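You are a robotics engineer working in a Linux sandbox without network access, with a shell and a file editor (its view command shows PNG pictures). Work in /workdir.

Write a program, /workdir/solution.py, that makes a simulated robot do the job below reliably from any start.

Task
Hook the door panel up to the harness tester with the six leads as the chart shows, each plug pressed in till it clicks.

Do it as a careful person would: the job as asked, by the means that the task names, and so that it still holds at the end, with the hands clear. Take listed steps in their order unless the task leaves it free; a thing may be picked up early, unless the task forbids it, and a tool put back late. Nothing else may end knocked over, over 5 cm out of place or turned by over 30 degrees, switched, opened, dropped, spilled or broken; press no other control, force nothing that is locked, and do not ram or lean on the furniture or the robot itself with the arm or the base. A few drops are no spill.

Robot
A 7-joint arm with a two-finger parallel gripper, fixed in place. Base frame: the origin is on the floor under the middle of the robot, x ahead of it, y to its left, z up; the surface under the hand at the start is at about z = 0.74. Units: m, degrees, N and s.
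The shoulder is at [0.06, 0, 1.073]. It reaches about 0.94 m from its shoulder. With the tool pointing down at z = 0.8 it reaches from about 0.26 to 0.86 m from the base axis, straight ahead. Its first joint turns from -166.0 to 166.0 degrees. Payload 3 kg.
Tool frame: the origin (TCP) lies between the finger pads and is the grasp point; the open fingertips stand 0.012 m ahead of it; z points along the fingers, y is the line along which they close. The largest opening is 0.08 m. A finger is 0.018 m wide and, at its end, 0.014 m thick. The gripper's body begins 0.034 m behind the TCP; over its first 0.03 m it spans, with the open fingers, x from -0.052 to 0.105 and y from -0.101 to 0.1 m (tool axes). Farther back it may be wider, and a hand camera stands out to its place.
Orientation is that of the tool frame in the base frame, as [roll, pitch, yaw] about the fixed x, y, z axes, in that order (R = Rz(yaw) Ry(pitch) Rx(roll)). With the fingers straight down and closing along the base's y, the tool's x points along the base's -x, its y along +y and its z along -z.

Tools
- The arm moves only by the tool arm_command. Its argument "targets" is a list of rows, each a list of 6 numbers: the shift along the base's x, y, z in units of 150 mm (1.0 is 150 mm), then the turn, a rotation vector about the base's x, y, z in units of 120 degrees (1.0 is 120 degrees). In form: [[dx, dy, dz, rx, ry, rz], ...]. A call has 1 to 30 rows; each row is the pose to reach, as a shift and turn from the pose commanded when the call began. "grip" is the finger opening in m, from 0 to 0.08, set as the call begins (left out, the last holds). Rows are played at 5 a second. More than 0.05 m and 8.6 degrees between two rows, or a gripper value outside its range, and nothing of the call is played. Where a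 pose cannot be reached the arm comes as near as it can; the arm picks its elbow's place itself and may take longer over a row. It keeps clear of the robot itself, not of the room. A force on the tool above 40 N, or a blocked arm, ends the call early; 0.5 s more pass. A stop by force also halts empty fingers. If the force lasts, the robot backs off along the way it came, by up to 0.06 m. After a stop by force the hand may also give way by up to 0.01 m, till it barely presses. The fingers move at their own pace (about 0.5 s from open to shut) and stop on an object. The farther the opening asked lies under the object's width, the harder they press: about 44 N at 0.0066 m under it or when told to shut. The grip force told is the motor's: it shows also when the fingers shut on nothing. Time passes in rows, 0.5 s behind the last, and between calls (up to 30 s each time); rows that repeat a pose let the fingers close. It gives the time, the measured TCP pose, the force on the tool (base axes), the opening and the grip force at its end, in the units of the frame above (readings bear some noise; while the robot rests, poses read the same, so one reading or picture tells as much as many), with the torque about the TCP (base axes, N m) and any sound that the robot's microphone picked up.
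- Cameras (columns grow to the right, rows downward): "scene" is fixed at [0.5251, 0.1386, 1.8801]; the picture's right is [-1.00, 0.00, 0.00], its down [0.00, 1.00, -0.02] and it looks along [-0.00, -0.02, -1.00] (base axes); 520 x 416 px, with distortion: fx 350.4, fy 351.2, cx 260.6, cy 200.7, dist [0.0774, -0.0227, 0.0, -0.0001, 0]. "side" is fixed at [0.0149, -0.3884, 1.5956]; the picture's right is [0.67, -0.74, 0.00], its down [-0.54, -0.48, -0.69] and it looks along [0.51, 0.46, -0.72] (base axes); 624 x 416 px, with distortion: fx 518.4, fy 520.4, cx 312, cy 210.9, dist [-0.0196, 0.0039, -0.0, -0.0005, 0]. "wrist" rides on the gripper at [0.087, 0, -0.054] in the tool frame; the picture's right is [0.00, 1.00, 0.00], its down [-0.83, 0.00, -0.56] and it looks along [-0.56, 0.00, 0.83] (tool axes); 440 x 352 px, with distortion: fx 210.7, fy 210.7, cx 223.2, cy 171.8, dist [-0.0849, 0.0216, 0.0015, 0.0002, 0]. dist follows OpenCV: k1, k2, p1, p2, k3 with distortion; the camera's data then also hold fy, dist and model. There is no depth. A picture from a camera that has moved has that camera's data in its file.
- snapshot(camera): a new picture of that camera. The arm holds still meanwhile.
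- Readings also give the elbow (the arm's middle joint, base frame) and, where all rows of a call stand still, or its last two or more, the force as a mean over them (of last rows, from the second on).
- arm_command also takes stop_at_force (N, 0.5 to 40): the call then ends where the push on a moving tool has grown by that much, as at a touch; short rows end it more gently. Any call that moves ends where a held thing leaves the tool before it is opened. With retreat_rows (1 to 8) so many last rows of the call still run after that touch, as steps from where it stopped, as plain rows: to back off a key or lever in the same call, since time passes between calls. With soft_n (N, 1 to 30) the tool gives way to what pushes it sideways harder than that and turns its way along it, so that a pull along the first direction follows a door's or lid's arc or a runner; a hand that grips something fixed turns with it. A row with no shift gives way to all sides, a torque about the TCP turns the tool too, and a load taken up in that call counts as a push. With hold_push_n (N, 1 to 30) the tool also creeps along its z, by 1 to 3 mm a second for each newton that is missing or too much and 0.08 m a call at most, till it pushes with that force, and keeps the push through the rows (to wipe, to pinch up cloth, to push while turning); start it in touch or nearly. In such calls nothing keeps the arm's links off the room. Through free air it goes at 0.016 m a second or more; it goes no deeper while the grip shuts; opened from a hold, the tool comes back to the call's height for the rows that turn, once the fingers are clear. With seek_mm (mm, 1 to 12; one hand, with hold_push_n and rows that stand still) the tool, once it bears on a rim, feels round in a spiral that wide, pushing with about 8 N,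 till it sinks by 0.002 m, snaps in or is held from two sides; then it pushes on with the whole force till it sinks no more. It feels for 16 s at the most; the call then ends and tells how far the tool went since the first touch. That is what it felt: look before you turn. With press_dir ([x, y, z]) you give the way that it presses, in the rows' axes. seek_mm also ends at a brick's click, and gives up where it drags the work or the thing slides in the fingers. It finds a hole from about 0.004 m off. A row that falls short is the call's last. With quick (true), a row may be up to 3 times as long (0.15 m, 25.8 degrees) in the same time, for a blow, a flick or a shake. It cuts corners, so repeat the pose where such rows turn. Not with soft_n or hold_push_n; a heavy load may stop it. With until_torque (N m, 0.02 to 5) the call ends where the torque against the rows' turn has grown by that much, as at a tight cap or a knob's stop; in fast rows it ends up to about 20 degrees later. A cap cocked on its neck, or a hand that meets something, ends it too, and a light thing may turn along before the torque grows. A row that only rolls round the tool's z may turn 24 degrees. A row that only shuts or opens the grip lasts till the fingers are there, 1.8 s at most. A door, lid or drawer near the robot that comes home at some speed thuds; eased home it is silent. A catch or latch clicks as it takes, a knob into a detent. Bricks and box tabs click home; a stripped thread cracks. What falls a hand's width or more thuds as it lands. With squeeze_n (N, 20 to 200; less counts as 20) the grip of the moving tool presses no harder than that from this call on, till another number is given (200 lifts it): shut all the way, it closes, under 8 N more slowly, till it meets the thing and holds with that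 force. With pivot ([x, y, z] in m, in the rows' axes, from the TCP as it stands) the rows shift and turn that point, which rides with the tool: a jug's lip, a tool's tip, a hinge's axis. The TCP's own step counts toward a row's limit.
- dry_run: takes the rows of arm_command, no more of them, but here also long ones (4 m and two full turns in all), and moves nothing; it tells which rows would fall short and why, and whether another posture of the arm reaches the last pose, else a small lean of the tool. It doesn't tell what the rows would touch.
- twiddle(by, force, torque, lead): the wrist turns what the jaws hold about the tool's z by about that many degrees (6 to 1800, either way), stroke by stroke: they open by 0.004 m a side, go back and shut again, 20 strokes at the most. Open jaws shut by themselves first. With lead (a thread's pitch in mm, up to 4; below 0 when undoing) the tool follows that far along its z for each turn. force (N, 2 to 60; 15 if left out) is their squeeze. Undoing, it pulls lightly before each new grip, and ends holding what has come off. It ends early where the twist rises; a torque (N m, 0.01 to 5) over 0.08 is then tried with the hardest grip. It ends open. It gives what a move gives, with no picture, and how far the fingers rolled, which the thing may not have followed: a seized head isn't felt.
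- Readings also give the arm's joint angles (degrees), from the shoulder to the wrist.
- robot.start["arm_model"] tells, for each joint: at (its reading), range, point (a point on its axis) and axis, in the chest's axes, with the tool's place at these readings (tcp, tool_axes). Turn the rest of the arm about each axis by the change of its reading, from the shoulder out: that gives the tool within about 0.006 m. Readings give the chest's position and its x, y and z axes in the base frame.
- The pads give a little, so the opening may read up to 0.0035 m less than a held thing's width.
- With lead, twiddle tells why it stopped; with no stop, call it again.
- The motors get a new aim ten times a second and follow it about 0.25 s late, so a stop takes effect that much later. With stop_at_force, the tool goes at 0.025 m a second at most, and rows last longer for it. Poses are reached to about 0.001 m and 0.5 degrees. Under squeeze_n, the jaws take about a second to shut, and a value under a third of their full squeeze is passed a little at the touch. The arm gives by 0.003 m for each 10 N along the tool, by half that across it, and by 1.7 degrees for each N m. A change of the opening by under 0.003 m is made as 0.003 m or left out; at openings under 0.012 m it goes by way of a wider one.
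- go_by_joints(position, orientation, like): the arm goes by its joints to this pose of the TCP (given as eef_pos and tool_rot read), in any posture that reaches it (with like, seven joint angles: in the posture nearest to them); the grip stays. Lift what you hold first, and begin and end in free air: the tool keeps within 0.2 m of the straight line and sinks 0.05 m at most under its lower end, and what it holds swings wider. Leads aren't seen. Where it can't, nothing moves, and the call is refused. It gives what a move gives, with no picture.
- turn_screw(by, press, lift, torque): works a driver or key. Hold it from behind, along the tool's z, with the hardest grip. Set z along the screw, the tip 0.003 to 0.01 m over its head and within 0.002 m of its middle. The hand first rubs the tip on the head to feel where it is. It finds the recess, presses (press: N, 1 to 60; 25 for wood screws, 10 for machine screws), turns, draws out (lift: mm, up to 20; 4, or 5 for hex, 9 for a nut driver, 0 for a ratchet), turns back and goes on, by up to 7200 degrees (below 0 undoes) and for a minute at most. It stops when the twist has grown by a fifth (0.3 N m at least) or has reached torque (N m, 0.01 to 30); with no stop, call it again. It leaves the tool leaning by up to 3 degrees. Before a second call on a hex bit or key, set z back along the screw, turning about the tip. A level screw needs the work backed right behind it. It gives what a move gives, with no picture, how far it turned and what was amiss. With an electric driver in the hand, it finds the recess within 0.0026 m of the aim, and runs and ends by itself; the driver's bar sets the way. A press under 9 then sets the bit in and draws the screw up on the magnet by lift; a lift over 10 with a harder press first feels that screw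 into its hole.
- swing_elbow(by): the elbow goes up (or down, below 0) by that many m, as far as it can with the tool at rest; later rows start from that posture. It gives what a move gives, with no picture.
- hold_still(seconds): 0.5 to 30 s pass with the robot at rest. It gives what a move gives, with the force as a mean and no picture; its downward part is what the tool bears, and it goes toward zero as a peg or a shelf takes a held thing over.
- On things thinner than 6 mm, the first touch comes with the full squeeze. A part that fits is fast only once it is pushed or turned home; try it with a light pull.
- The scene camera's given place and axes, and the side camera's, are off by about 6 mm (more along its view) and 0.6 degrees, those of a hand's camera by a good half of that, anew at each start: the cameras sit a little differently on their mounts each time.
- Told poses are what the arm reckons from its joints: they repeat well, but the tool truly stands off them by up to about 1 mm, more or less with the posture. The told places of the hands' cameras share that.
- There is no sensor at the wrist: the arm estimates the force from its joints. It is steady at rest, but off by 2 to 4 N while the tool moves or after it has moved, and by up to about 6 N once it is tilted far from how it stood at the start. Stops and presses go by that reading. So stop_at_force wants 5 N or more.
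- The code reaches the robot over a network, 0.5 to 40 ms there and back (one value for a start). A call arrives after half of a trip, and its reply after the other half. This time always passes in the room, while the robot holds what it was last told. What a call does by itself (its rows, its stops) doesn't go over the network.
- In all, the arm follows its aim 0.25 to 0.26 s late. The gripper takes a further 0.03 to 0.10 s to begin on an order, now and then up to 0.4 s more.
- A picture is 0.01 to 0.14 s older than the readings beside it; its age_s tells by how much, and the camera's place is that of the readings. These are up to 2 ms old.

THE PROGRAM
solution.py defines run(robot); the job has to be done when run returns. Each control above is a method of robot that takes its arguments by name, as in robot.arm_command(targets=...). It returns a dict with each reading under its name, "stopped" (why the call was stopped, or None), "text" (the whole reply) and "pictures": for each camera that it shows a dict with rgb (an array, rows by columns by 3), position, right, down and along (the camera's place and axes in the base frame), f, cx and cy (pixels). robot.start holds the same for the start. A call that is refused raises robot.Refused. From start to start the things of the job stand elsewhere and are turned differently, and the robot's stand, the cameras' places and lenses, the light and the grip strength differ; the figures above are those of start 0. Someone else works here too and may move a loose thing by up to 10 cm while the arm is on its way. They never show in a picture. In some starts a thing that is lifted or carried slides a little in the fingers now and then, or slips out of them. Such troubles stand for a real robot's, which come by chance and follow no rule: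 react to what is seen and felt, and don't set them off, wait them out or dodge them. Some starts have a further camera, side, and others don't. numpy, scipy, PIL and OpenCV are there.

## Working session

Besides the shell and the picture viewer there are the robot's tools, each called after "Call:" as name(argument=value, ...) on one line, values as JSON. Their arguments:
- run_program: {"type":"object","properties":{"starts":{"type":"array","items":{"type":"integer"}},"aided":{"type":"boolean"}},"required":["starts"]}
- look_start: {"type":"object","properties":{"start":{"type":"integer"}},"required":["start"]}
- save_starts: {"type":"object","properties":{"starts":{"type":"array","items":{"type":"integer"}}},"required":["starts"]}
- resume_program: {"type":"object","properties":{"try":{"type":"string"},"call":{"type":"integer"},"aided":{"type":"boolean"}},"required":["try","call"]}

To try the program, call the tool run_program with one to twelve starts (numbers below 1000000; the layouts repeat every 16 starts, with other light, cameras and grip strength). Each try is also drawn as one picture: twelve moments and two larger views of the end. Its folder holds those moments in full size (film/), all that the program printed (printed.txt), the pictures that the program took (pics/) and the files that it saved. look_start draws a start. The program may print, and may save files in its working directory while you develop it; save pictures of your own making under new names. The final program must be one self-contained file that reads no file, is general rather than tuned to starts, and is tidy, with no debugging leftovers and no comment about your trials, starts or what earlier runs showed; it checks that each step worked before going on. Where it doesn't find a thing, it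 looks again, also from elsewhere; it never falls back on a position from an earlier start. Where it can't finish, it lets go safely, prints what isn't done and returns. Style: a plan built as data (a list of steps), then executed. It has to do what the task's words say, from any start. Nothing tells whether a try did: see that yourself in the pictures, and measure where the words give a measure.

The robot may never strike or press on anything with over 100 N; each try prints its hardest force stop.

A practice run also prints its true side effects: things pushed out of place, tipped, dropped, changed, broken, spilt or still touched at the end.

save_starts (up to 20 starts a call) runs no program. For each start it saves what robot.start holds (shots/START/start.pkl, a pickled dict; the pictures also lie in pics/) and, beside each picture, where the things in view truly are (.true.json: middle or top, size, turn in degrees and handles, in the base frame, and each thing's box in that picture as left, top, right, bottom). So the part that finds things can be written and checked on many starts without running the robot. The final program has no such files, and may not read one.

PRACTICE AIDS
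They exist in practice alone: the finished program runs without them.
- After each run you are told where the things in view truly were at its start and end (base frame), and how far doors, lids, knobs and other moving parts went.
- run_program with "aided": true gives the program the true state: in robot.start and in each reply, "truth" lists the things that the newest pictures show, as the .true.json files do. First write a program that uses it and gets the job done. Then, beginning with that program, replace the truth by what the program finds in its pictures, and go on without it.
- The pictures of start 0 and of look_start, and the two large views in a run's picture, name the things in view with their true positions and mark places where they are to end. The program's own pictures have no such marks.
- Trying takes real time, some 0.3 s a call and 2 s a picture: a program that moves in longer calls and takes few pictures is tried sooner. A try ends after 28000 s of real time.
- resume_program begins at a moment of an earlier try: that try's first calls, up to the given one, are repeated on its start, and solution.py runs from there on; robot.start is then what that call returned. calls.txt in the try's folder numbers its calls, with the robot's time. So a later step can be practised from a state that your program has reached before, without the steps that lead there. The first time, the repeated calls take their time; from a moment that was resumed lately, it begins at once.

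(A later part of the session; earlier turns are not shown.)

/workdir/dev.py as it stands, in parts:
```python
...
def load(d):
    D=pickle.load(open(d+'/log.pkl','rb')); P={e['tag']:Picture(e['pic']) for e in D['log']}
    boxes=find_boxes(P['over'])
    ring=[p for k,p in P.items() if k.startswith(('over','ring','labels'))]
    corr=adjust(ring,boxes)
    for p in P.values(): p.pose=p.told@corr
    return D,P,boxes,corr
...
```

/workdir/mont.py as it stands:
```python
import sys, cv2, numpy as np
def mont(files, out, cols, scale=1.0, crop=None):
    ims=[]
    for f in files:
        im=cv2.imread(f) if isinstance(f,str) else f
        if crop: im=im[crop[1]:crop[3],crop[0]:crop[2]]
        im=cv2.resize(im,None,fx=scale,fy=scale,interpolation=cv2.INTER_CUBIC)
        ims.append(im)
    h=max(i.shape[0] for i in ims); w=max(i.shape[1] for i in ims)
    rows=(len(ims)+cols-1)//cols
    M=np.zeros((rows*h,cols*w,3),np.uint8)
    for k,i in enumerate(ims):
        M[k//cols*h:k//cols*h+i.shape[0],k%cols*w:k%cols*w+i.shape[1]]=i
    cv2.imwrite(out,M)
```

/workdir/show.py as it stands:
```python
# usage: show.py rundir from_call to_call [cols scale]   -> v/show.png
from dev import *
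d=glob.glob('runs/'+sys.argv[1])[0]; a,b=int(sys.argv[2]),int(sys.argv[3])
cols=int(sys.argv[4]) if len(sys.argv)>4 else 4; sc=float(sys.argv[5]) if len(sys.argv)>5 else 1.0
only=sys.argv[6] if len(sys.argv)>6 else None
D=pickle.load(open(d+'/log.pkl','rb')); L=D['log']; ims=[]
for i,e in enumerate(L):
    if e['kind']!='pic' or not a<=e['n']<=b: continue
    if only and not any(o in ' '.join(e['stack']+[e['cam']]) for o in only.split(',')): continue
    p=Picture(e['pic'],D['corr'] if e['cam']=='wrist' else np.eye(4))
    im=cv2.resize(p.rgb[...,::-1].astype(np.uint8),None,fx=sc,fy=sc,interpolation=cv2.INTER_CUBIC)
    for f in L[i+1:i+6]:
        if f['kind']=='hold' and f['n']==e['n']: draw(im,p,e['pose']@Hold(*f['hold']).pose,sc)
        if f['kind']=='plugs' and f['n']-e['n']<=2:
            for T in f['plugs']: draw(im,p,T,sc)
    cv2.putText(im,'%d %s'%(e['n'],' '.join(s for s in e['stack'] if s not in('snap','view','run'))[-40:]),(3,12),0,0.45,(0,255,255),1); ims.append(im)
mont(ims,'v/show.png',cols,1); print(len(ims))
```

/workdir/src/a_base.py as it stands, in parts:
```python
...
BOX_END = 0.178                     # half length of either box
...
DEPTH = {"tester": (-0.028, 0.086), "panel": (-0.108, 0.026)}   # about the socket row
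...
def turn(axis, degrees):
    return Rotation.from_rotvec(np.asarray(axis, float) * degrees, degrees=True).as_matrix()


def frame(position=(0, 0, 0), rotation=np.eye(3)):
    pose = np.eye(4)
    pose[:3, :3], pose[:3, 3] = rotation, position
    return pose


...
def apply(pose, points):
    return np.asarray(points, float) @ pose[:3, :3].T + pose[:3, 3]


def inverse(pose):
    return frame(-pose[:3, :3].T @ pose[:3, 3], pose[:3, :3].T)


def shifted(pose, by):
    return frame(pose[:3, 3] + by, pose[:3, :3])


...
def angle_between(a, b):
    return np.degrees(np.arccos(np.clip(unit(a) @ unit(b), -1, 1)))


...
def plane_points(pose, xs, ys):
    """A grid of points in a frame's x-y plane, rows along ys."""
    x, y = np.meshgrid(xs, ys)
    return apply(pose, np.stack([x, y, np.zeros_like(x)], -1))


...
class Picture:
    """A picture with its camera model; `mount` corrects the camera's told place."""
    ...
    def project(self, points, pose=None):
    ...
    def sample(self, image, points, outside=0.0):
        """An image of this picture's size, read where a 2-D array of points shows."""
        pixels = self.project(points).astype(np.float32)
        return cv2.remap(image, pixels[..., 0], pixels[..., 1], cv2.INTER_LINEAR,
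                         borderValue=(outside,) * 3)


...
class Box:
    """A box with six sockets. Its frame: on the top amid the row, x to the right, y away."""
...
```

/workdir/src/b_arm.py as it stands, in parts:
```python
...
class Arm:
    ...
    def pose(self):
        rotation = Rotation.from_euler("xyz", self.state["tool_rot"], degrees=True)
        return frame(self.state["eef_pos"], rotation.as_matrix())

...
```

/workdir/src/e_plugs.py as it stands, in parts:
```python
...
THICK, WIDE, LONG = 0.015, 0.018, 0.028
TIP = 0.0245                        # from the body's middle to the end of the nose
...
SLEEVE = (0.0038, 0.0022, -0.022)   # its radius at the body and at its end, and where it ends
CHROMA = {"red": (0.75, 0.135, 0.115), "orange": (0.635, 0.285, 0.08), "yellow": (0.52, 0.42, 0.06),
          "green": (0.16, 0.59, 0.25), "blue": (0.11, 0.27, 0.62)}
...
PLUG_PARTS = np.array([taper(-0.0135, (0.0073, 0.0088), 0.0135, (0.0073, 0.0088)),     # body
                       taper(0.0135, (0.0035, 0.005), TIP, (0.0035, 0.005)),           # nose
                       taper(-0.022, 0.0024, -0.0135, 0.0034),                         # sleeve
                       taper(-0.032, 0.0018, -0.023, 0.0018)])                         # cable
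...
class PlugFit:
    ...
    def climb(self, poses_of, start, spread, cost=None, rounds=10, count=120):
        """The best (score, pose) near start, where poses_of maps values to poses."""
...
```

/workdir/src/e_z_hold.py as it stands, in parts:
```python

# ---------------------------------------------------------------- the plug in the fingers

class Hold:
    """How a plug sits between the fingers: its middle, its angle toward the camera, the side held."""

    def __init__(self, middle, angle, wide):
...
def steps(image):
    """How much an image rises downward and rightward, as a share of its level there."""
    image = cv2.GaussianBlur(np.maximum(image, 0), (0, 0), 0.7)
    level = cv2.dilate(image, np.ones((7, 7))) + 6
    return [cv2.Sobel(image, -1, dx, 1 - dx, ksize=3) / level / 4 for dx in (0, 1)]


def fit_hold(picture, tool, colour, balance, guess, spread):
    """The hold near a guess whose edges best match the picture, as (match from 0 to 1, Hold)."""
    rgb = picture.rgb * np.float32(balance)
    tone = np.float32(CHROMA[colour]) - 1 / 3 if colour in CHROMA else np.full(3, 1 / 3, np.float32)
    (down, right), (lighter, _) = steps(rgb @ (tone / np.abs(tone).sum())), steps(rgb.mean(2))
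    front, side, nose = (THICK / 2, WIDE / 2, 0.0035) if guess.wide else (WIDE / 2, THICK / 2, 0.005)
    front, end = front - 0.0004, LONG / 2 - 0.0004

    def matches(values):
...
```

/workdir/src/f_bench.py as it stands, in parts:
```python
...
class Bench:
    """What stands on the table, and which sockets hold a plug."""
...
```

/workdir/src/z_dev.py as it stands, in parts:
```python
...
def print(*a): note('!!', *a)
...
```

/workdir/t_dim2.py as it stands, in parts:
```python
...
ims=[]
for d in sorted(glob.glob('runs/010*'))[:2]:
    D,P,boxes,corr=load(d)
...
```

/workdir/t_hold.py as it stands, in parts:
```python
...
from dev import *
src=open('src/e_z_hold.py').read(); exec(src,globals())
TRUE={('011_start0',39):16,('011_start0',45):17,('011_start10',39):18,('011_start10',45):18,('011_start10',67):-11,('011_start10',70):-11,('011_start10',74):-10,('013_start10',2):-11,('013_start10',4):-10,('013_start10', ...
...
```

View /workdir/v/show.png

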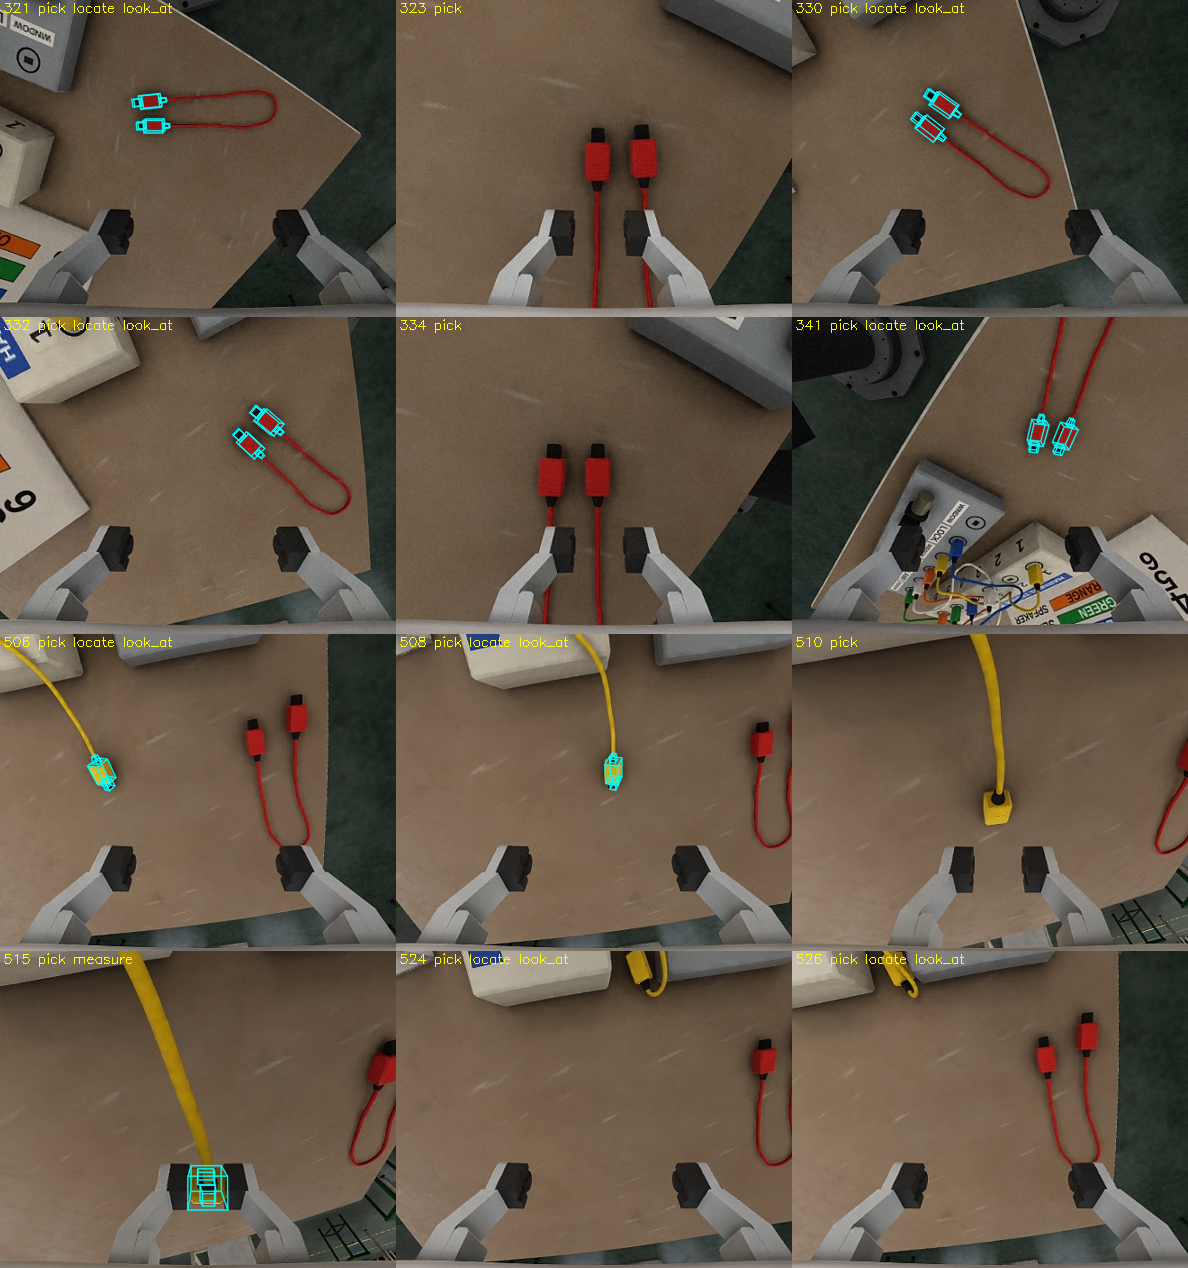

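```bash
cd /workdir && python - <<'EOF'
from dev import *
for d in sorted(glob.glob('runs/015*')):
    D=pickle.load(open(d+'/log.pkl','rb')); L=D['log']
    B=Bench(Box('tester',*D['bench'][0]),Box('panel',*D['bench'][1]),D['bench'][2]); I=inverse(B.top)
    started=set(); known={}; cur=None; out=[]
    for e in L:
        if e['kind']=='state': started.add(e['tag'][0]); cur=e['tag']
        if e['kind']=='pic' and e['truth']:
            by={}
            for t in e['truth']:
                if t['name'].endswith('plug'): by.setdefault(t['name'].split()[0],[]).append(apply(I,t['centre']))
            for c,ps in by.items():
                if c in started and not (cur[0]==c and cur[1]=='panel' and 'look_at' in e['stack']): continue
                k=known.setdefault(c,[])
                if len(ps)==2:
                    if k:
                        m=min(max(np.linalg.norm(ps[0]-k[a]),np.linalg.norm(ps[1]-k[1-a])) for a in (0,1))
                        if m>0.008: out.append('%s@%d(%s) %.0fmm'%(c,e['n'],cur and cur[0][0]+cur[1][0],m*1000))
                    known[c]=ps
    print(d,out)
names=set(t['name'] for e in L if e['kind']=='pic' and e['truth'] for t in e['truth']); print(names)
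EOF
```

```text
runs/015_start0 ['red@172(gp) 12mm', 'red@178(gp) 29mm', 'red@322(bt) 20mm']
runs/015_start1 ['red@186(gp) 158mm']
runs/015_start10 ['yellow@43(op) 16mm', 'yellow@381(yp) 134mm']
runs/015_start12 []
runs/015_start7 ['yellow@38(op) 8mm', 'yellow@42(op) 40mm']
runs/015_start9 []
{'yellow plug', 'white plug', 'white lead', 'red lead', 'red plug', 'green plug', 'orange plug', 'blue lead', 'green lead', 'orange lead', 'yellow lead'}
```

```bash
cd /workdir && cat > t_track.py <<'EOF'
from dev import *
STEP=0.002
def grid(box,margin=0.0):
    near,far=DEPTH[box.name]; near=max(near,-0.05)
    return np.arange(-BOX_END+0.006-margin,BOX_END-0.005+margin,STEP),np.arange(near+0.006-margin,far-0.005+margin,STEP)
def relief(p,pts):
    g=p.sample(p.grey,pts,np.nan); ok=np.isfinite(g).astype(np.float32); g=np.log(np.nan_to_num(g)+10)
    f=lambda s: cv2.GaussianBlur(g*ok,(0,0),s)/(cv2.GaussianBlur(ok,(0,0),s)+1e-6)
    return np.clip(f(0.8)-f(4),-0.3,0.3)*ok,ok
for d in sorted(glob.glob('runs/%s*'%sys.argv[1])):
    D=pickle.load(open(d+'/log.pkl','rb')); L=D['log']
    boxes=Box('tester',*D['bench'][0]),Box('panel',*D['bench'][1]); P=[(e,Picture(e['pic'],D['corr'])) for e in L if e['kind']=='pic' and e['cam']=='wrist']
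    print(d)
    for b in boxes:
        ref=[relief(p,plane_points(b.pose,*grid(b))) for e,p in P[:6]]
        tpl=np.nanmedian([np.where(ok>0,r,np.nan) for r,ok in ref],0).astype(np.float32); tpl=np.nan_to_num(tpl)
        out=[]; last=None
        for e,p in P[6:]:
            r,ok=relief(p,plane_points(b.pose,*grid(b)))
            if ok.mean()<0.5 or angle_between(b.place[:3]-p.pose[:3,3],-Z)>50: continue
            best=(0,)
            for yaw in np.arange(-10,10.1,1):
                r,ok=relief(p,plane_points(b.pose@frame(rotation=turn(Z,yaw)),*grid(b,0.06)))
                m=cv2.matchTemplate(r,tpl,cv2.TM_CCORR_NORMED); _,v,_,(c,w)=cv2.minMaxLoc(m)
                best=max(best,(v,(c-30)*2,(w-30)*2,yaw))
            if best[0]>0.4 and best[1:]!=last: out.append('%d:%.2f(%d,%d,%d)'%(e['n'],*best)); last=best[1:]
        print('  ',b.name,' '.join(out[:24]))
EOF
python t_track.py 015 2>&1 | grep -v -i -e warn -e "nanmedian"
```

```text
runs/015_start0
   tester 17:0.81(0,0,0)
   panel 17:0.80(0,0,0) 360:0.56(-40,24,2) 389:0.47(-40,22,3) 391:0.53(-38,22,3) 406:0.42(-40,22,3)
runs/015_start1
   tester 16:0.83(0,0,0) 508:0.51(0,-2,0) 520:0.49(0,0,1) 522:0.53(0,0,0)
   panel 16:0.70(0,0,0)
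runs/015_start10
   tester 17:0.79(0,0,0)
   panel 17:0.68(0,0,0)
runs/015_start12
   tester 16:0.83(0,0,0)
   panel 43:0.84(0,0,0)
runs/015_start7
   tester 16:0.84(0,0,0)
   panel 24:0.69(0,0,0)
runs/015_start9
   tester 17:0.85(0,0,0)
   panel 17:0.70(0,0,0) 253:0.61(0,2,1) 475:0.59(0,2,0) 495:0.71(0,0,0) 671:0.46(0,2,0) 686:0.44(0,2,1) 821:0.54(0,0,0) 823:0.49(0,2,0) 825:0.56(0,0,0)
```

```bash
cd /workdir && grep -h -c "slipped" runs/015*/notes.txt | tr '\n' ' '; cat > holdset.py <<'EOF'
from dev import *
def holdset(pat):
    S=[]
    for d in sorted(glob.glob('runs/%s*'%pat)):
        D=pickle.load(open(d+'/log.pkl','rb')); L=D['log']; pics={e['n']:e for e in L if e['kind']=='pic'}
        for e in L:
            if e['kind']!='hold': continue
            q=pics[e['n']]; tool=q['pose']; t=None
            for u in q['truth'] or []:
                if u['name']==e['colour']+' plug' and np.linalg.norm(apply(inverse(tool),u['centre']))<0.035: t=u
            h=Hold(*e['hold']); g=Hold(*e['guess']); true=None
            if t:
                phis=np.arange(-120,120,0.5); tl=np.array([angle_between(tool[:3,:3]@turn(Y,a)[:,2],-Z) for a in phis])
                tl=np.minimum(tl,180-tl); tilt=t.get('tilt',0) or 0
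                phi=phis[(np.abs(tl-tilt)+0.02*np.abs(phis-g.angle)).argmin()]
                c=apply(inverse(tool),t['centre']); true=Hold(c-turn(Y,phi)[:,2]*0.005,phi,h.wide)
            S.append(dict(run=d[5:],n=e['n'],pic=Picture(q['pic'],D['corr']),tool=tool,colour=e['colour'],bal=D['balance'],est=h,guess=g,true=true,stack=q['stack'][-2],t=t))
    return S
if __name__=='__main__':
    S=holdset('015'); print(len(S),S[0]['t'])
    for name,sel in (('pick+',lambda s:s['stack']=='pick' and s['guess'].angle>0),('pick-',lambda s:s['stack']=='pick' and s['guess'].angle<=0),('up+',lambda s:s['stack']!='pick' and s['guess'].angle>0),('up-',lambda s:s['stack']!='pick' and s['guess'].angle<=0)):
        R=[s for s in S if s['true'] and sel(s)]
        for k in ('est','guess'):
            E=np.array([np.r_[(s[k].middle-s['true'].middle)*1000,s[k].angle-s['true'].angle,(s[k].tip-s['true'].tip)[[0,2]]*1000] for s in R])
            print(name,k,len(R),'med',np.round(np.median(E,0),1),'mad',np.round(1.48*np.median(np.abs(E-np.median(E,0)),0),1),'p95',np.round(np.percentile(np.abs(E),95,axis=0),1))
EOF
python holdset.py
```

```text
0 0 0 0 0 0 234 {'name': 'orange plug', 'centre': [0.478, -0.083, 0.807], 'size': [0.015, 0.018, 0.039], 'yaw': 157.0, 'tilt': 90, 'foot_top_z': [0.8, 0.815]}
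pick+ est 53 med [ 0.3 -0.1 -0.5 -6.8 -1.2  2. ] mad [0.8 0.5 0.5 0.7 0.9 0.7] p95 [2.2 1.1 1.6 9.4 2.3 4.3]
pick+ guess 53 med [-0.5  0.  -0.6  0.  -0.6 -0.7] mad [1.3 0.4 1.  0.  1.1 1.2] p95 [2.5 1.  2.2 8.  2.5 2.5]
pick- est 9 med [ 2.2 -0.  -2.3  2.7  2.5 -0.9] mad [3.9 0.2 1.3 9.3 4.9 6.5] p95 [ 5.7  0.9  6.  20.3  9.5  7.3]
pick- guess 9 med [ 0.3 -0.  -0.   0.   0.3 -0.5] mad [0.8 0.4 0.8 0.7 0.8 0.9] p95 [1.7 0.7 2.1 5.6 1.7 2. ]
up+ est 120 med [ 0.4 -0.  -0.6 -0.9  0.3 -0.6] mad [1.1 0.5 0.9 1.4 0.9 0.9] p95 [ 9.   0.9  5.8 74.4 26.  29.3]
up+ guess 120 med [ 1.  -0.1  1.2 -3.   0.1  1.7] mad [1.5 0.5 2.7 4.4 1.2 3.3] p95 [ 9.6  1.   9.8 78.  28.  33.6]
up- est 21 med [-2.1  0.2  1.9  0.4 -1.3  1.3] mad [1.6 0.4 1.  2.3 1.2 1.4] p95 [ 3.9  1.   3.3 52.5 20.4  3.8]
up- guess 21 med [-2.   0.   1.4  1.6 -0.4  1.5] mad [1.6 0.4 1.6 3.3 1.5 1.7] p95 [ 5.3  0.6  6.7 13.   3.9  4.9]
```

```bash
cd /workdir && python - <<'EOF'
from holdset import *
S=[s for s in holdset('015') if s['true']]; S.sort(key=lambda s:s['true'].angle)
want=[-88,-80,-70,-52,-35,-25,-18,-12,3,10,14,19,24,30,45,50,60,60,70,80,80,90,90,95]; ims=[]; used=set()
for a in want:
    i=min((i for i in range(len(S)) if i not in used),key=lambda i:abs(S[i]['true'].angle-a)); used.add(i); s=S[i]
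    im=cv2.resize(s['pic'].rgb[190:310,190:256,::-1].astype(np.uint8),None,fx=3.5,fy=3.5,interpolation=cv2.INTER_CUBIC)
    im=np.uint8(255*(im/255)**0.7); raw=im.copy()
    for part in PLUG_PARTS[:3]:
        for u,v in (s['pic'].project(apply(s['tool']@s['true'].pose,part))-(190,190)+0.5)*3.5: cv2.circle(im,(int(u),int(v)),1,(255,255,0),-1)
    cv2.putText(im,'%.0f w%d e%.0f'%(s['true'].angle,s['true'].wide,s['est'].angle),(3,14),0,0.5,(0,255,255),1); ims.append(im)
mont(ims,'v/show.png',8,1)
EOF
```

```text
(no output)
```

View /workdir/v/show.png

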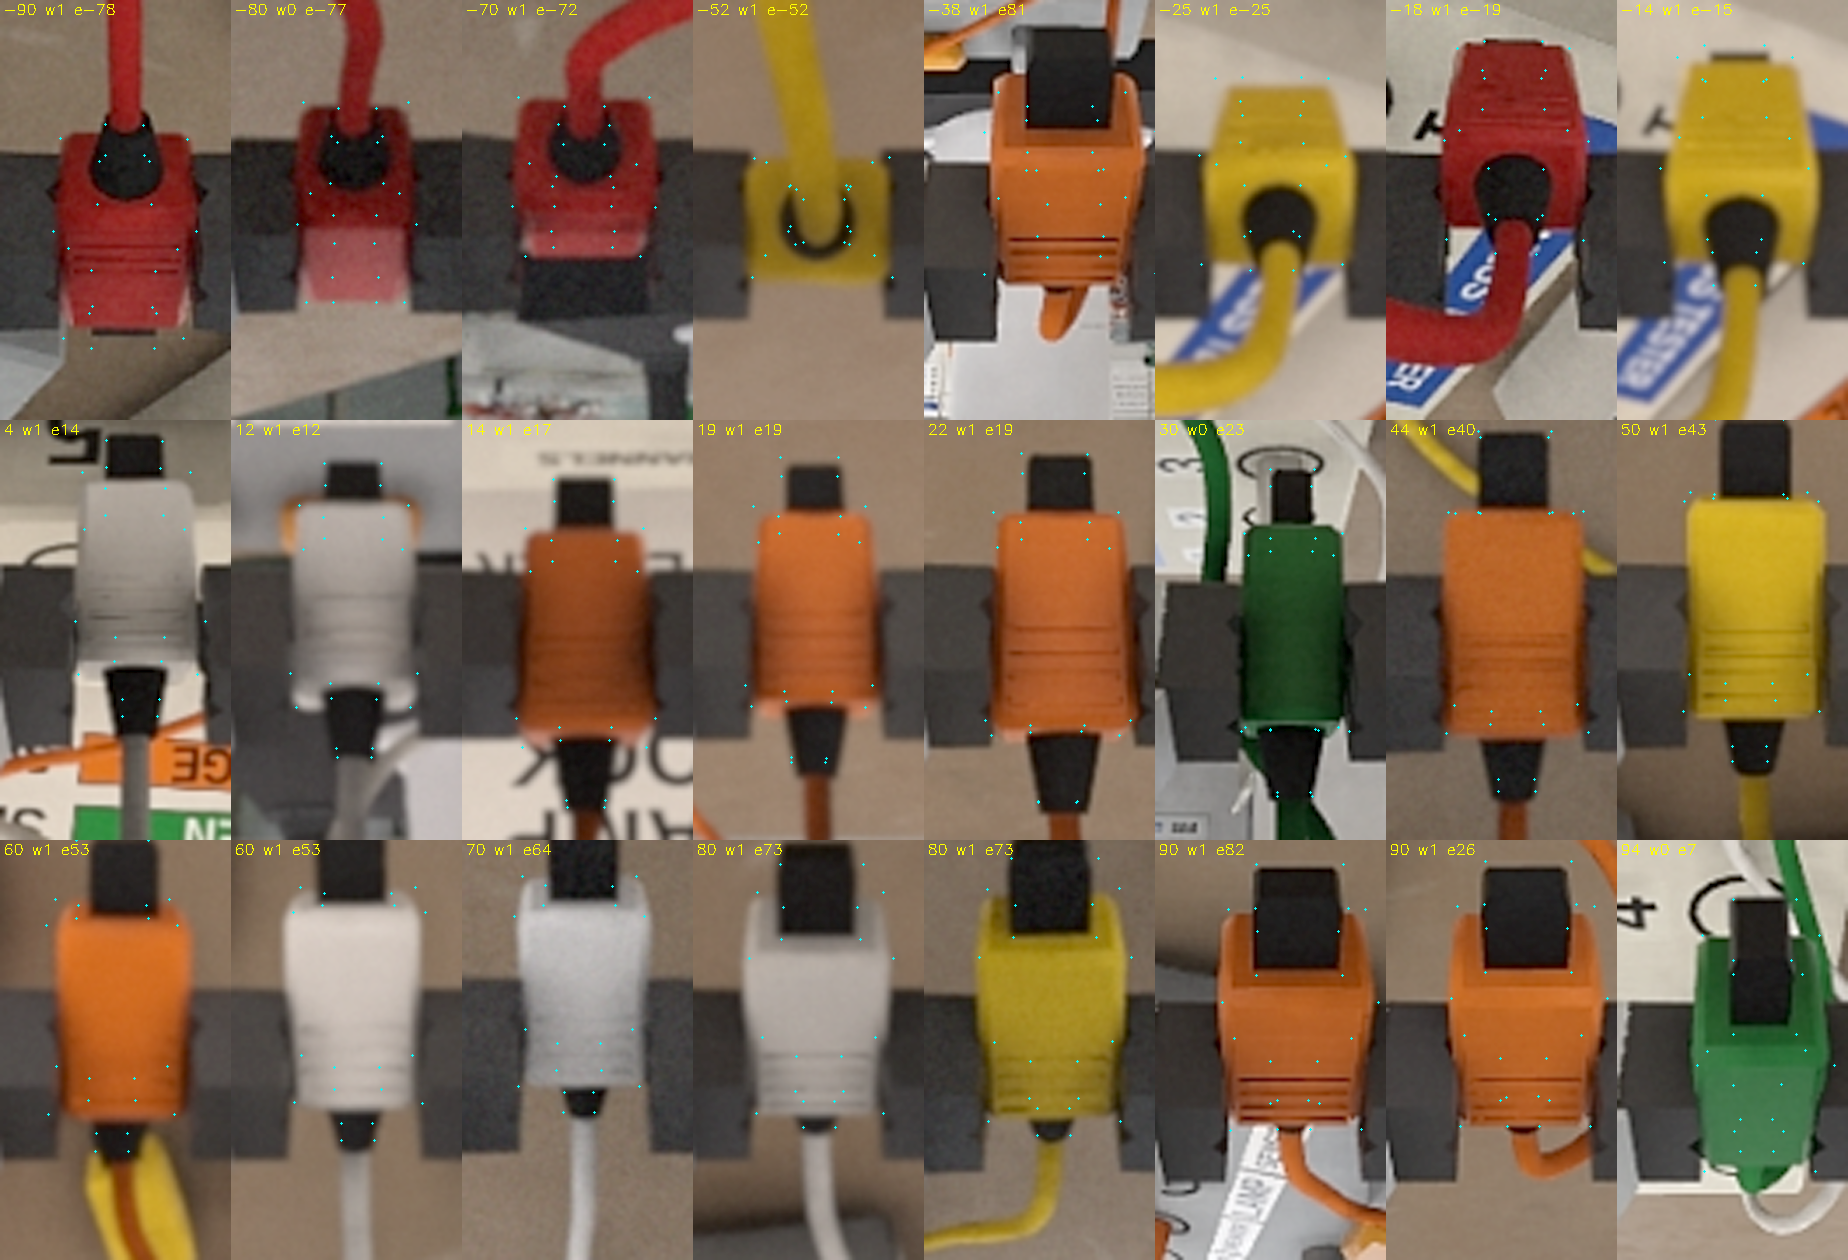

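```bash
cd /workdir && python - <<'EOF'
import os,cv2,numpy as np
os.system('python show.py 015_start12 445 472 4 1 pick >/dev/null; cp v/show.png v/a.png; python show.py 015_start12 150 168 4 1 pick >/dev/null')
a,b=cv2.imread('v/a.png'),cv2.imread('v/show.png')
cv2.imwrite('v/show.png',np.vstack([a[:704],b[:352]]))
EOF
grep -e "^!!" runs/015_start10/notes.txt runs/015_start1/notes.txt | cut -d: -f2- | cut -c1-90 | uniq -c | head -30
```

```text
      1 !! the arm stopped: stopped in row 5: the force on the tool passed its limit at 42 N (the 
      1 !! the arm stopped: stopped in row 4: the force on the tool passed its limit at 40 N (the 
      1 !! the arm stopped: stopped in row 5: the force on the tool passed its limit at 40 N (the 
      1 !! the arm stopped: stopped in row 6: the force on the tool passed its limit at 40 N (the 
      2 !! white lead to panel socket 5: the arm fell short
      8 !! the arm fell short; looking from elsewhere
      1 !! white lead to panel socket 5: no loose white plug was found
      8 !! the arm fell short; looking from elsewhere
      1 !! white lead to panel socket 5: no loose white plug was found
      7 !! the arm fell short; looking from elsewhere
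      1 !! the arm stopped: stopped in row 3: the force on the tool passed its limit at 40 N (the 
      1 !! white lead to panel socket 5: no loose white plug was found
      1 !! the arm stopped: stopped in row 3: the force on the tool passed its limit at 45 N (the 
      1 !! the arm stopped: stopped in row 4: the force on the tool passed its limit at 42 N (the 
      1 !! the arm stopped: stopped in row 5: the force on the tool passed its limit at 40 N (the 
      1 !! the arm stopped: stopped in row 6: the force on the tool passed its limit at 40 N (the 
      4 !! the arm fell short; looking from elsewhere
      1 !! white lead to panel socket 5: no loose white plug was found
      1 !!!! gave up white all tries failed
      4 !! the arm fell short; looking from elsewhere
      1 !! green lead to panel socket 6: no loose green plug was found
      4 !! the arm fell short; looking from elsewhere
      1 !! green lead to panel socket 6: no loose green plug was found
      4 !! the arm fell short; looking from elsewhere
      1 !! green lead to panel socket 6: no loose green plug was found
      4 !! the arm fell short; looking from elsewhere
      1 !! green lead to panel socket 6: no loose green plug was found
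      4 !! the arm fell short; looking from elsewhere
      1 !! green lead to panel socket 6: no loose green plug was found
      4 !! the arm fell short; looking from elsewhere
```

View /workdir/v/show.png

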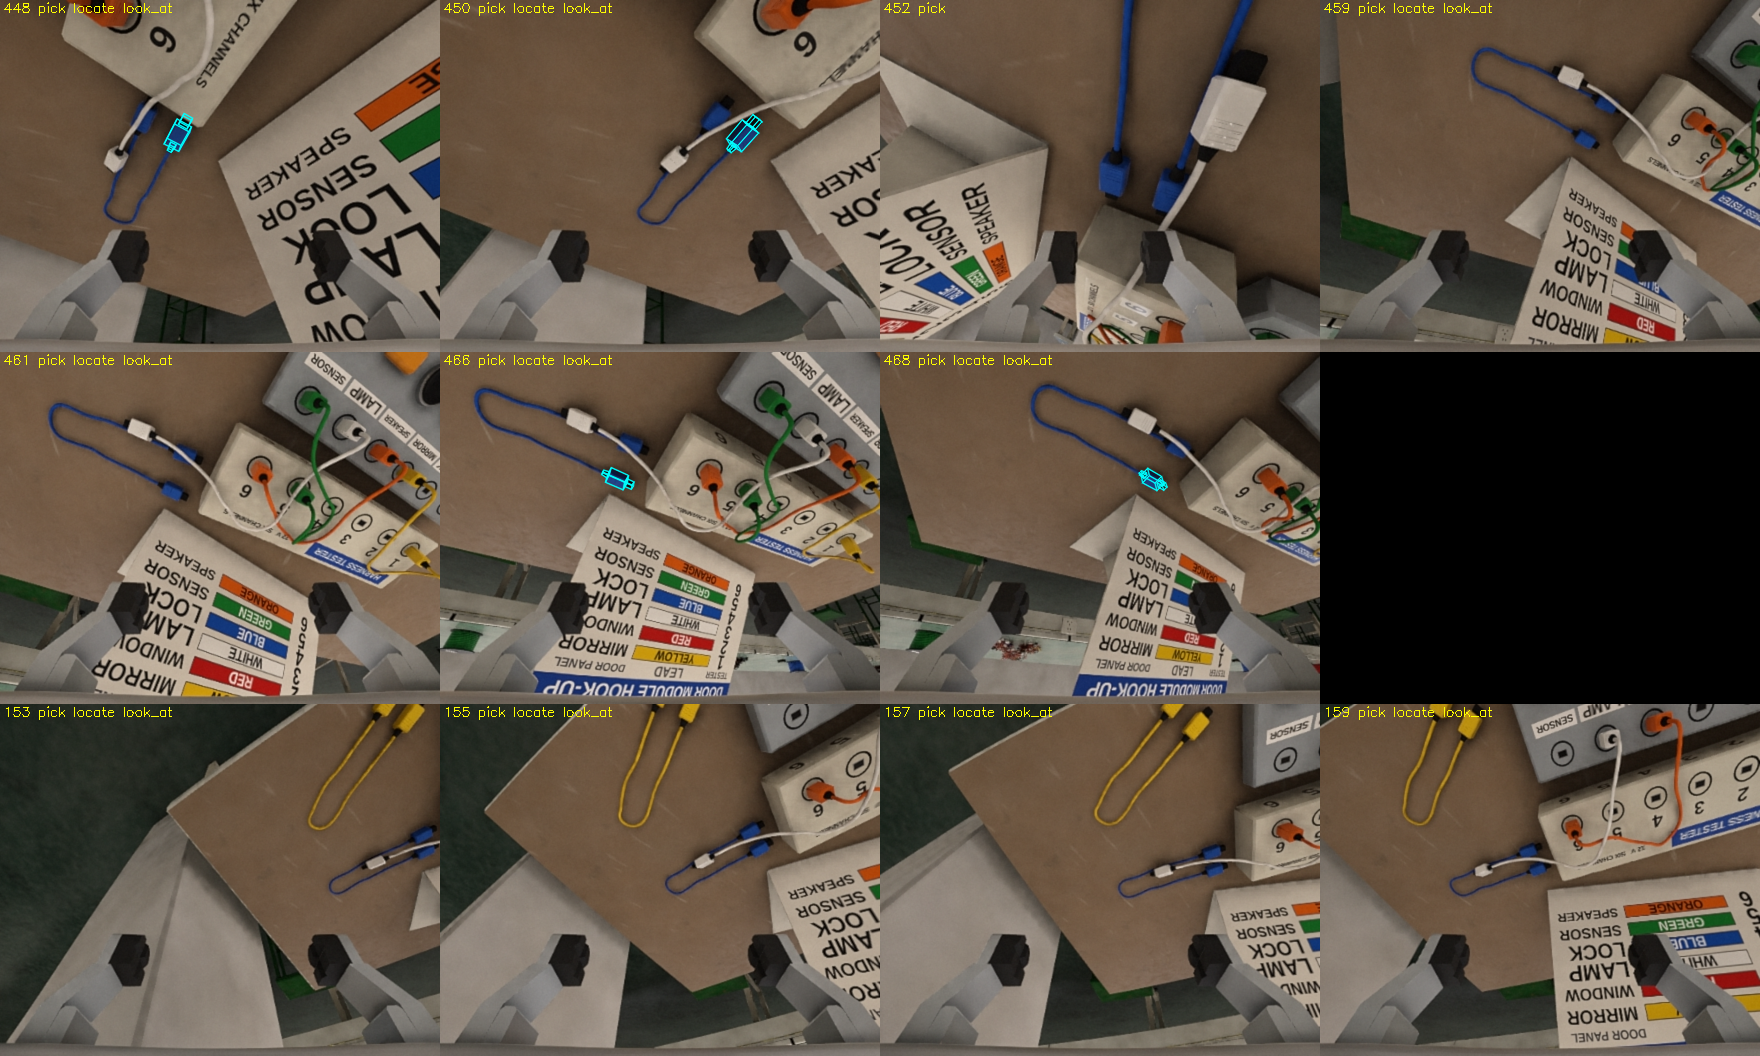

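```bash
cd /workdir && ls shots | tr '\n' ' '; ls shots/0 shots/0/pics; python - <<'EOF'
import json,glob,numpy as np
for s in range(16):
    T={}
    for f in glob.glob('shots/%d/pics/*.true.json'%s):
        j=json.load(open(f)); j=j if isinstance(j,list) else j.get('things',j)
        for t in j:
            if t['name'].endswith('lead'): T[t['name'][:-5]]=t
    print(s,' '.join('%s %.0f'%(k,(T[k]['foot_top_z'][1]-0.74)*1000) for k in sorted(T)))
EOF
```

```text
0 1 10 11 12 13 14 15 2 3 4 5 6 7 8 9 shots/0:
pics
start.pkl

shots/0/pics:
000_scene.json
000_scene.png
000_scene.true.json
000_side.json
000_side.png
000_side.true.json
000_wrist.json
000_wrist.png
000_wrist.true.jsonTraceback (most recent call last):
  File "<stdin>", line 8, in <module>
  File "<stdin>", line 8, in <genexpr>
KeyError: 'foot_top_z'
```

```bash
cd /workdir && python - <<'EOF'
from dev import *
ims=[]
for d in sorted(glob.glob('runs/010*'))+sorted(glob.glob('runs/015*')):
    try:
        if '010' in d: D,P,boxes,corr=load(d); panel=boxes[1]
        else: D=pickle.load(open(d+'/log.pkl','rb')); panel=Box('panel',*D['bench'][1])
    except Exception as e: print(d,e); continue
    s=int(d.split('start')[1]); st=pickle.load(open('shots/%d/start.pkl'%(s%16),'rb')); p=Picture(st['pictures']['scene'])
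    top=shifted(panel.pose,-Z*0.034)
    im=p.sample(p.rgb,plane_points(top,np.arange(-0.62,0.62,0.002),np.arange(0.36,-0.2,-0.002)))[...,::-1].astype(np.uint8).copy()
    cv2.putText(im,d[5:],(3,12),0,0.45,(0,255,255),1); ims.append(im)
mont(ims,'v/show.png',3,1); print(len(ims))
EOF
```

```text
10
```

View /workdir/v/show.png

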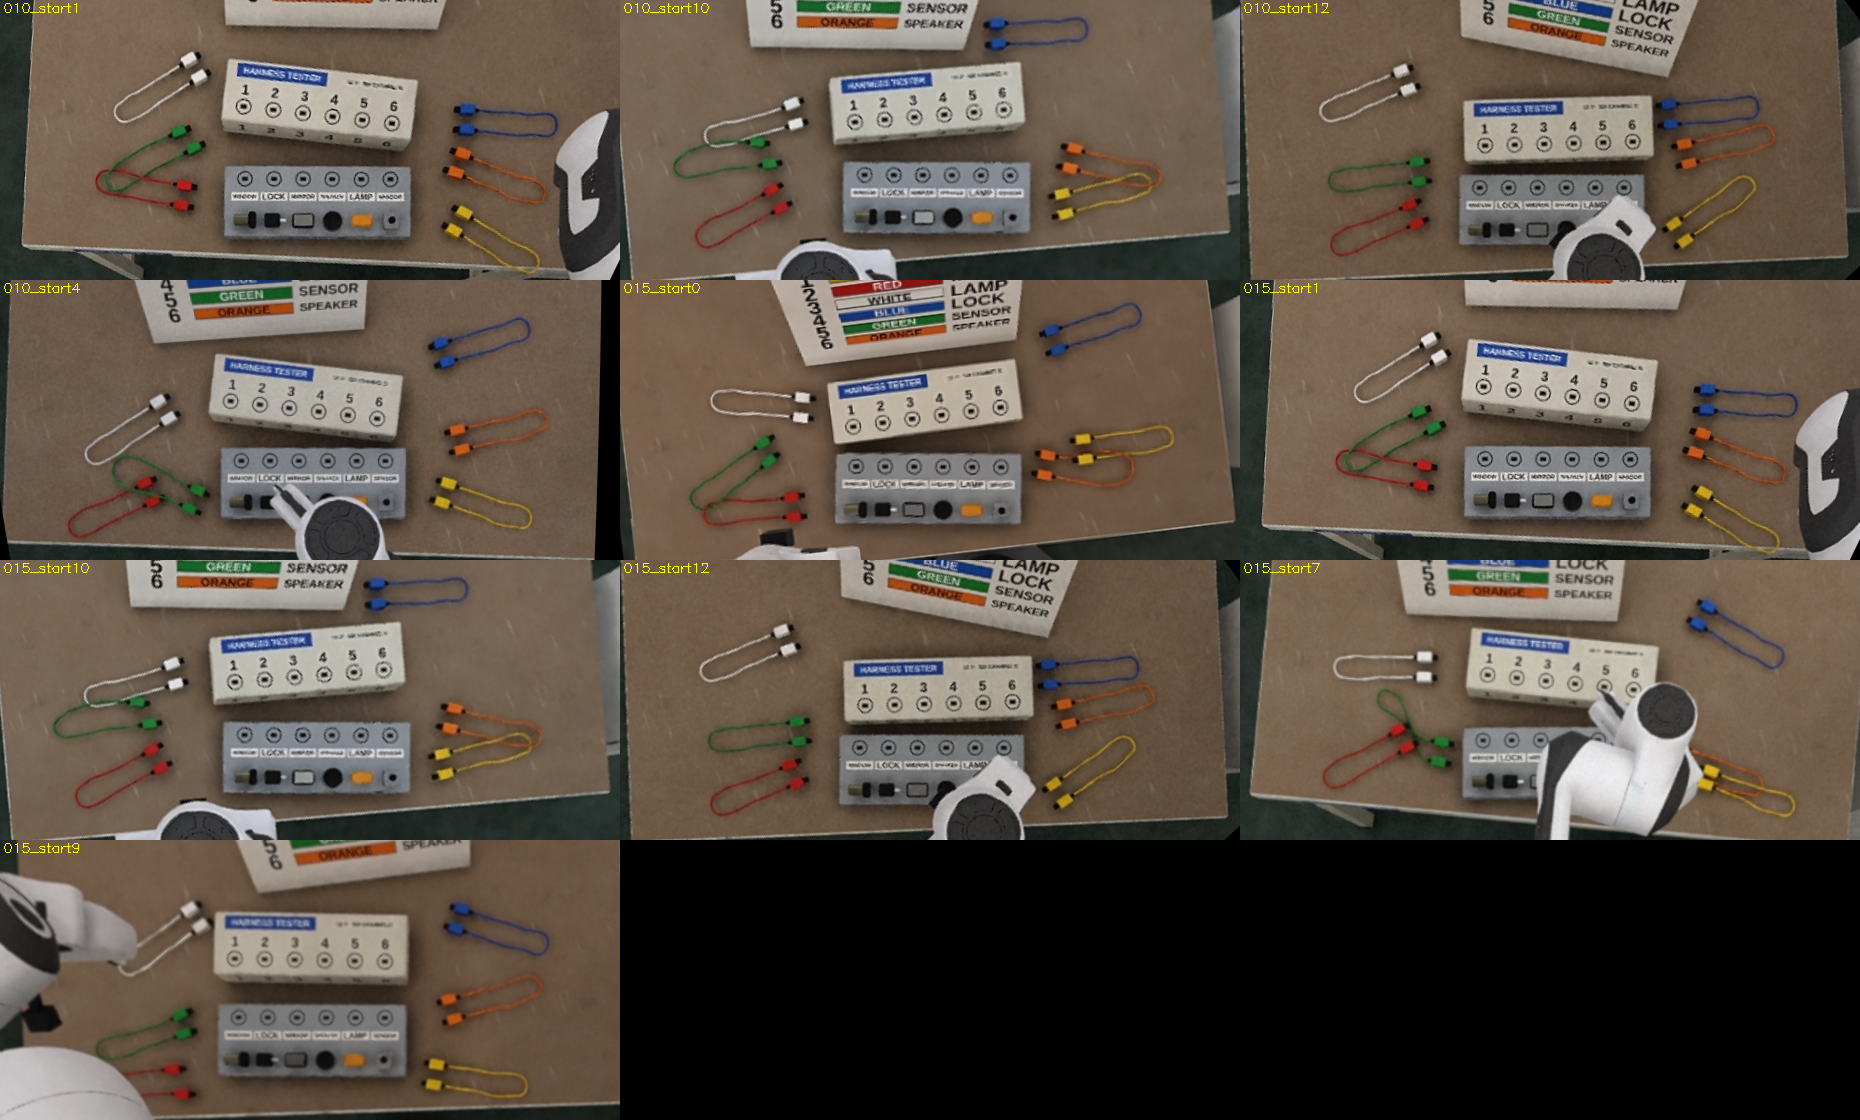

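```bash
cd /workdir && cp -r src src_v1 && python - <<'EOF'
s=open('src/e_z_hold.py').read()
i=s.index('def fit_hold')
s=s[:i]+'''def fit_hold(picture, tool, colour, balance, guess):
    """The hold whose edges best match the picture, as (match, Hold); a good match is over 0.25."""
    rgb = picture.rgb * np.float32(balance)
    tone = np.float32(CHROMA[colour]) - 1 / 3 if colour in CHROMA else np.full(3, 1 / 3, np.float32)
    (down, right), (lighter, _) = steps(rgb @ (tone / np.abs(tone).sum())), steps(rgb.mean(2))
    front, side, nose = (THICK / 2, WIDE / 2, 0.0035) if guess.wide else (WIDE / 2, THICK / 2, 0.005)
    front, end = front - ROUNDING, LONG / 2 - ROUNDING
    body = list(itertools.product((-front, front), (-end, end)))
    middle, flanks = (-0.0008, 0.0008), (0.0018 - side, side - 0.0018)

    def matches(values):
        spin = Rotation.from_rotvec(np.outer(values[:, 3], Y), degrees=True).as_matrix()

        def pixels(section, ys):
            points = np.array([(x, y, z) for y in ys for x, z in section])
            spots = picture.project(apply(tool, points @ spin.transpose(0, 2, 1) + values[:, None, :3]))
            return spots.reshape(len(values), len(ys), len(section), 2).astype(np.float32)

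        def edge(section, ys, choose):
            spots = pixels(section, ys)
            return np.take_along_axis(spots, choose(spots[..., 1:], 2)[:, :, None], 2)[:, :, 0]

        def read(image, spots):
            return cv2.remap(image, spots[..., 0], spots[..., 1], cv2.INTER_CUBIC).mean(1)

        def unless_hidden(match, upper, lower):
            return 0.15 + (match - 0.15) * np.clip((lower - upper)[:, 0, 1] / 3, 0, 1)

        tip = edge([(nose, TIP), (-nose, TIP)], (-0.002, 0, 0.002), np.argmin)
        brow = edge([(front, end), (nose, LONG / 2)], middle, np.argmin)
        collar = edge([(front, -end), (SLEEVE[0], -LONG / 2)], middle, np.argmax)
        cuff = edge([SLEEVE[1:]], middle, np.argmax)
        sides = pixels([(front - 0.001, z) for z in np.linspace(-0.01, 0.01, 5)], (-side, side))
        return np.array([unless_hidden(-read(lighter, tip), tip[:, 1:], brow[:, :1]), read(down, brow),
                         read(down, edge(body, flanks, np.argmin)), -read(down, edge(body, flanks, np.argmax)),
                         -read(down, collar), unless_hidden(read(down, cuff), collar, cuff),
                         read(right, sides[:, 0]), -read(right, sides[:, 1])])

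    expected = np.r_[guess.middle, guess.angle]

    def merit(values):
        surprise = (((values - expected) / (0.003, 0.0005, 0.003, 8)) ** 2).sum(1)
        return matches(values).sum(0) - 0.12 * np.log1p(surprise / 3)

    fits = np.array([climb(merit, expected, (0.0025, 0.0004, 0.0025, 7), 8, 1200, 40)]
                    + [climb(merit, (0, 0, 0.012, angle), (0.005, 0.0004, 0.005, 15), 9, 1200, 30)
                       for angle in (-60, -20, 15, 50, 85)])
    best = fits[merit(fits).argmax()]
    return matches(best[None]).mean(), Hold(best[:3], best[3], guess.wide)
'''
s=s.replace('''# ---------------------------------------------------------------- the plug in the fingers
''','''# ---------------------------------------------------------------- the plug in the fingers

ROUNDING = 0.0004                   # how far a rounded edge shows inside the sharp one

''')
open('src/e_z_hold.py','w').write(s)
EOF
cat > t_hold2.py <<'EOF'
from holdset import *
import holdset as H
for a in sys.argv[2:]: exec(a,H.__dict__); import dev; exec(a,dev.__dict__)
S=[s for s in holdset(sys.argv[1]) if s['true'] and not (s['true'].angle<-30 and s['guess'].angle>0)]; t0=time.time()
for s in S: s['m'],s['new']=fit_hold(s['pic'],s['tool'],s['colour'],s['bal'],s['guess'])
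print('%.2f s each'%((time.time()-t0)/len(S)))
for lo,hi in ((-100,-40),(-40,0),(0,33),(33,65),(65,120)):
  for w in (1,0):
    R=[s for s in S if lo<=s['true'].angle<hi and s['true'].wide==w]
    if not R: continue
    E=np.array([np.r_[(s['new'].middle-s['true'].middle)*1000,s['new'].angle-s['true'].angle,(s['new'].tip-s['true'].tip)[[0,2]]*1000] for s in R])
    print(lo,hi,'w',w,len(R),'med',np.round(np.median(E,0),1),'mad',np.round(1.48*np.median(np.abs(E-np.median(E,0)),0),1),'match %.2f %.2f'%(np.median([s['m'] for s in R]),min(s['m'] for s in R)))
for s in S:
    e=(s['new'].tip-s['true'].tip)*1000
    if abs(s['new'].angle-s['true'].angle)>7 or np.linalg.norm(e)>4.5: print(s['run'][4:],s['n'],s['colour'],s['stack'],'true %.0f guess %.0f new %.0f'%(s['true'].angle,s['guess'].angle,s['new'].angle),np.round(e),'%.2f'%s['m'])
EOF
python t_hold2.py 015
```

```text
0.31 s each
-100 -40 w 1 8 med [ 3.8  0.1 -2.4 21.2 12.7  0.1] mad [ 3.5  0.4  2.9 50.9 15.9  5.3] match 0.26 0.20
-100 -40 w 0 1 med [ 1.9 -0.3 -1.7  2.6  2.1 -0.6] mad [0. 0. 0. 0. 0. 0.] match 0.22 0.22
-40 0 w 1 18 med [-2.1  0.1  1.9  0.1 -1.7  1.8] mad [2.1 0.6 0.8 2.1 1.3 0.9] match 0.34 0.22
-40 0 w 0 2 med [-3.9  0.1  3.4  3.  -2.7  3.8] mad [0.5 0.2 0.4 3.  0.8 0.7] match 0.31 0.30
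0 33 w 1 89 med [ 0.2  0.  -0.6  0.3  0.3 -0.6] mad [0.8 0.5 0.8 1.1 0.7 0.8] match 0.34 0.23
0 33 w 0 12 med [-0.1 -0.1 -0.   0.6 -0.1 -0.1] mad [0.6 0.3 1.2 1.4 1.3 1.3] match 0.32 0.29
33 65 w 1 34 med [-0.2  0.  -0.5 -4.4 -1.3  1. ] mad [0.6 0.5 0.6 1.  0.5 0.8] match 0.34 0.29
33 65 w 0 3 med [-0.7  0.2  0.1 -3.1 -1.3  1.3] mad [0.2 0.2 0.5 1.5 0.  1. ] match 0.32 0.31
65 120 w 1 21 med [-2.2 -0.1  1.4 -4.1 -2.3  2.2] mad [0.4 0.5 0.8 1.7 0.7 0.7] match 0.36 0.32
65 120 w 0 12 med [-2.4 -0.1  1.4 -1.1 -2.4  2.1] mad [0.8 0.5 0.9 1.6 0.6 1.7] match 0.33 0.29
start0 141 white pick true 80 guess 80 new 76 [-3. -0.  3.] 0.33
start0 150 white press_home true 14 guess 19 new 15 [ 4. -2. -5.] 0.23
start0 257 yellow pick true -52 guess -50 new -82 [  2.  -1. -25.] 0.20
start1 257 yellow pick true -64 guess -70 new -41 [12.  0.  5.] 0.22
start1 266 yellow press_home true -18 guess -18 new -17 [-4. -0.  3.] 0.34
start1 462 red pick true -70 guess -70 new 111 [ 46.   0. -18.] 0.28
start1 471 red press_home true -18 guess -18 new -13 [-2.  0.  5.] 0.22
start1 505 red stand_up true -20 guess -12 new -19 [-3. -0.  3.] 0.32
start1 508 red press_home true -20 guess -18 new -15 [-2.  0.  4.] 0.30
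start10 358 yellow pick true 80 guess 80 new 77 [-4. -0.  4.] 0.35
start10 363 yellow stand_up true 79 guess 12 new 75 [-3.  0.  4.] 0.36
start10 368 yellow stand_up true 78 guess 12 new 74 [-3.  1.  4.] 0.36
start10 373 yellow stand_up true 77 guess 12 new 72 [-3.  1.  5.] 0.36
start12 132 white press_home true 4 guess 11 new 16 [ 5.  0. -4.] 0.30
start7 248 yellow pick true -60 guess -60 new -43 [10.  1.  1.] 0.24
start7 362 red pick true -90 guess -90 new 93 [47.  0.  0.] 0.28
start7 403 red pick true -70 guess -70 new 112 [ 47.   1. -18.] 0.30
start7 411 red press_home true -18 guess -19 new 34 [20.  1. -1.] 0.23
start9 165 white press_home true 14 guess 15 new 21 [ 1. -0.  1.] 0.34
start9 393 green press_home true 18 guess 18 new 26 [ 1. -0.  1.] 0.31
start9 408 green press_home true 30 guess 25 new 22 [-3. -0.  2.] 0.30
start9 515 yellow pick true -65 guess -70 new -45 [14. -0.  3.] 0.24
start9 801 red press_home true 86 guess -4 new 94 [-3.  0. -0.] 0.31
```

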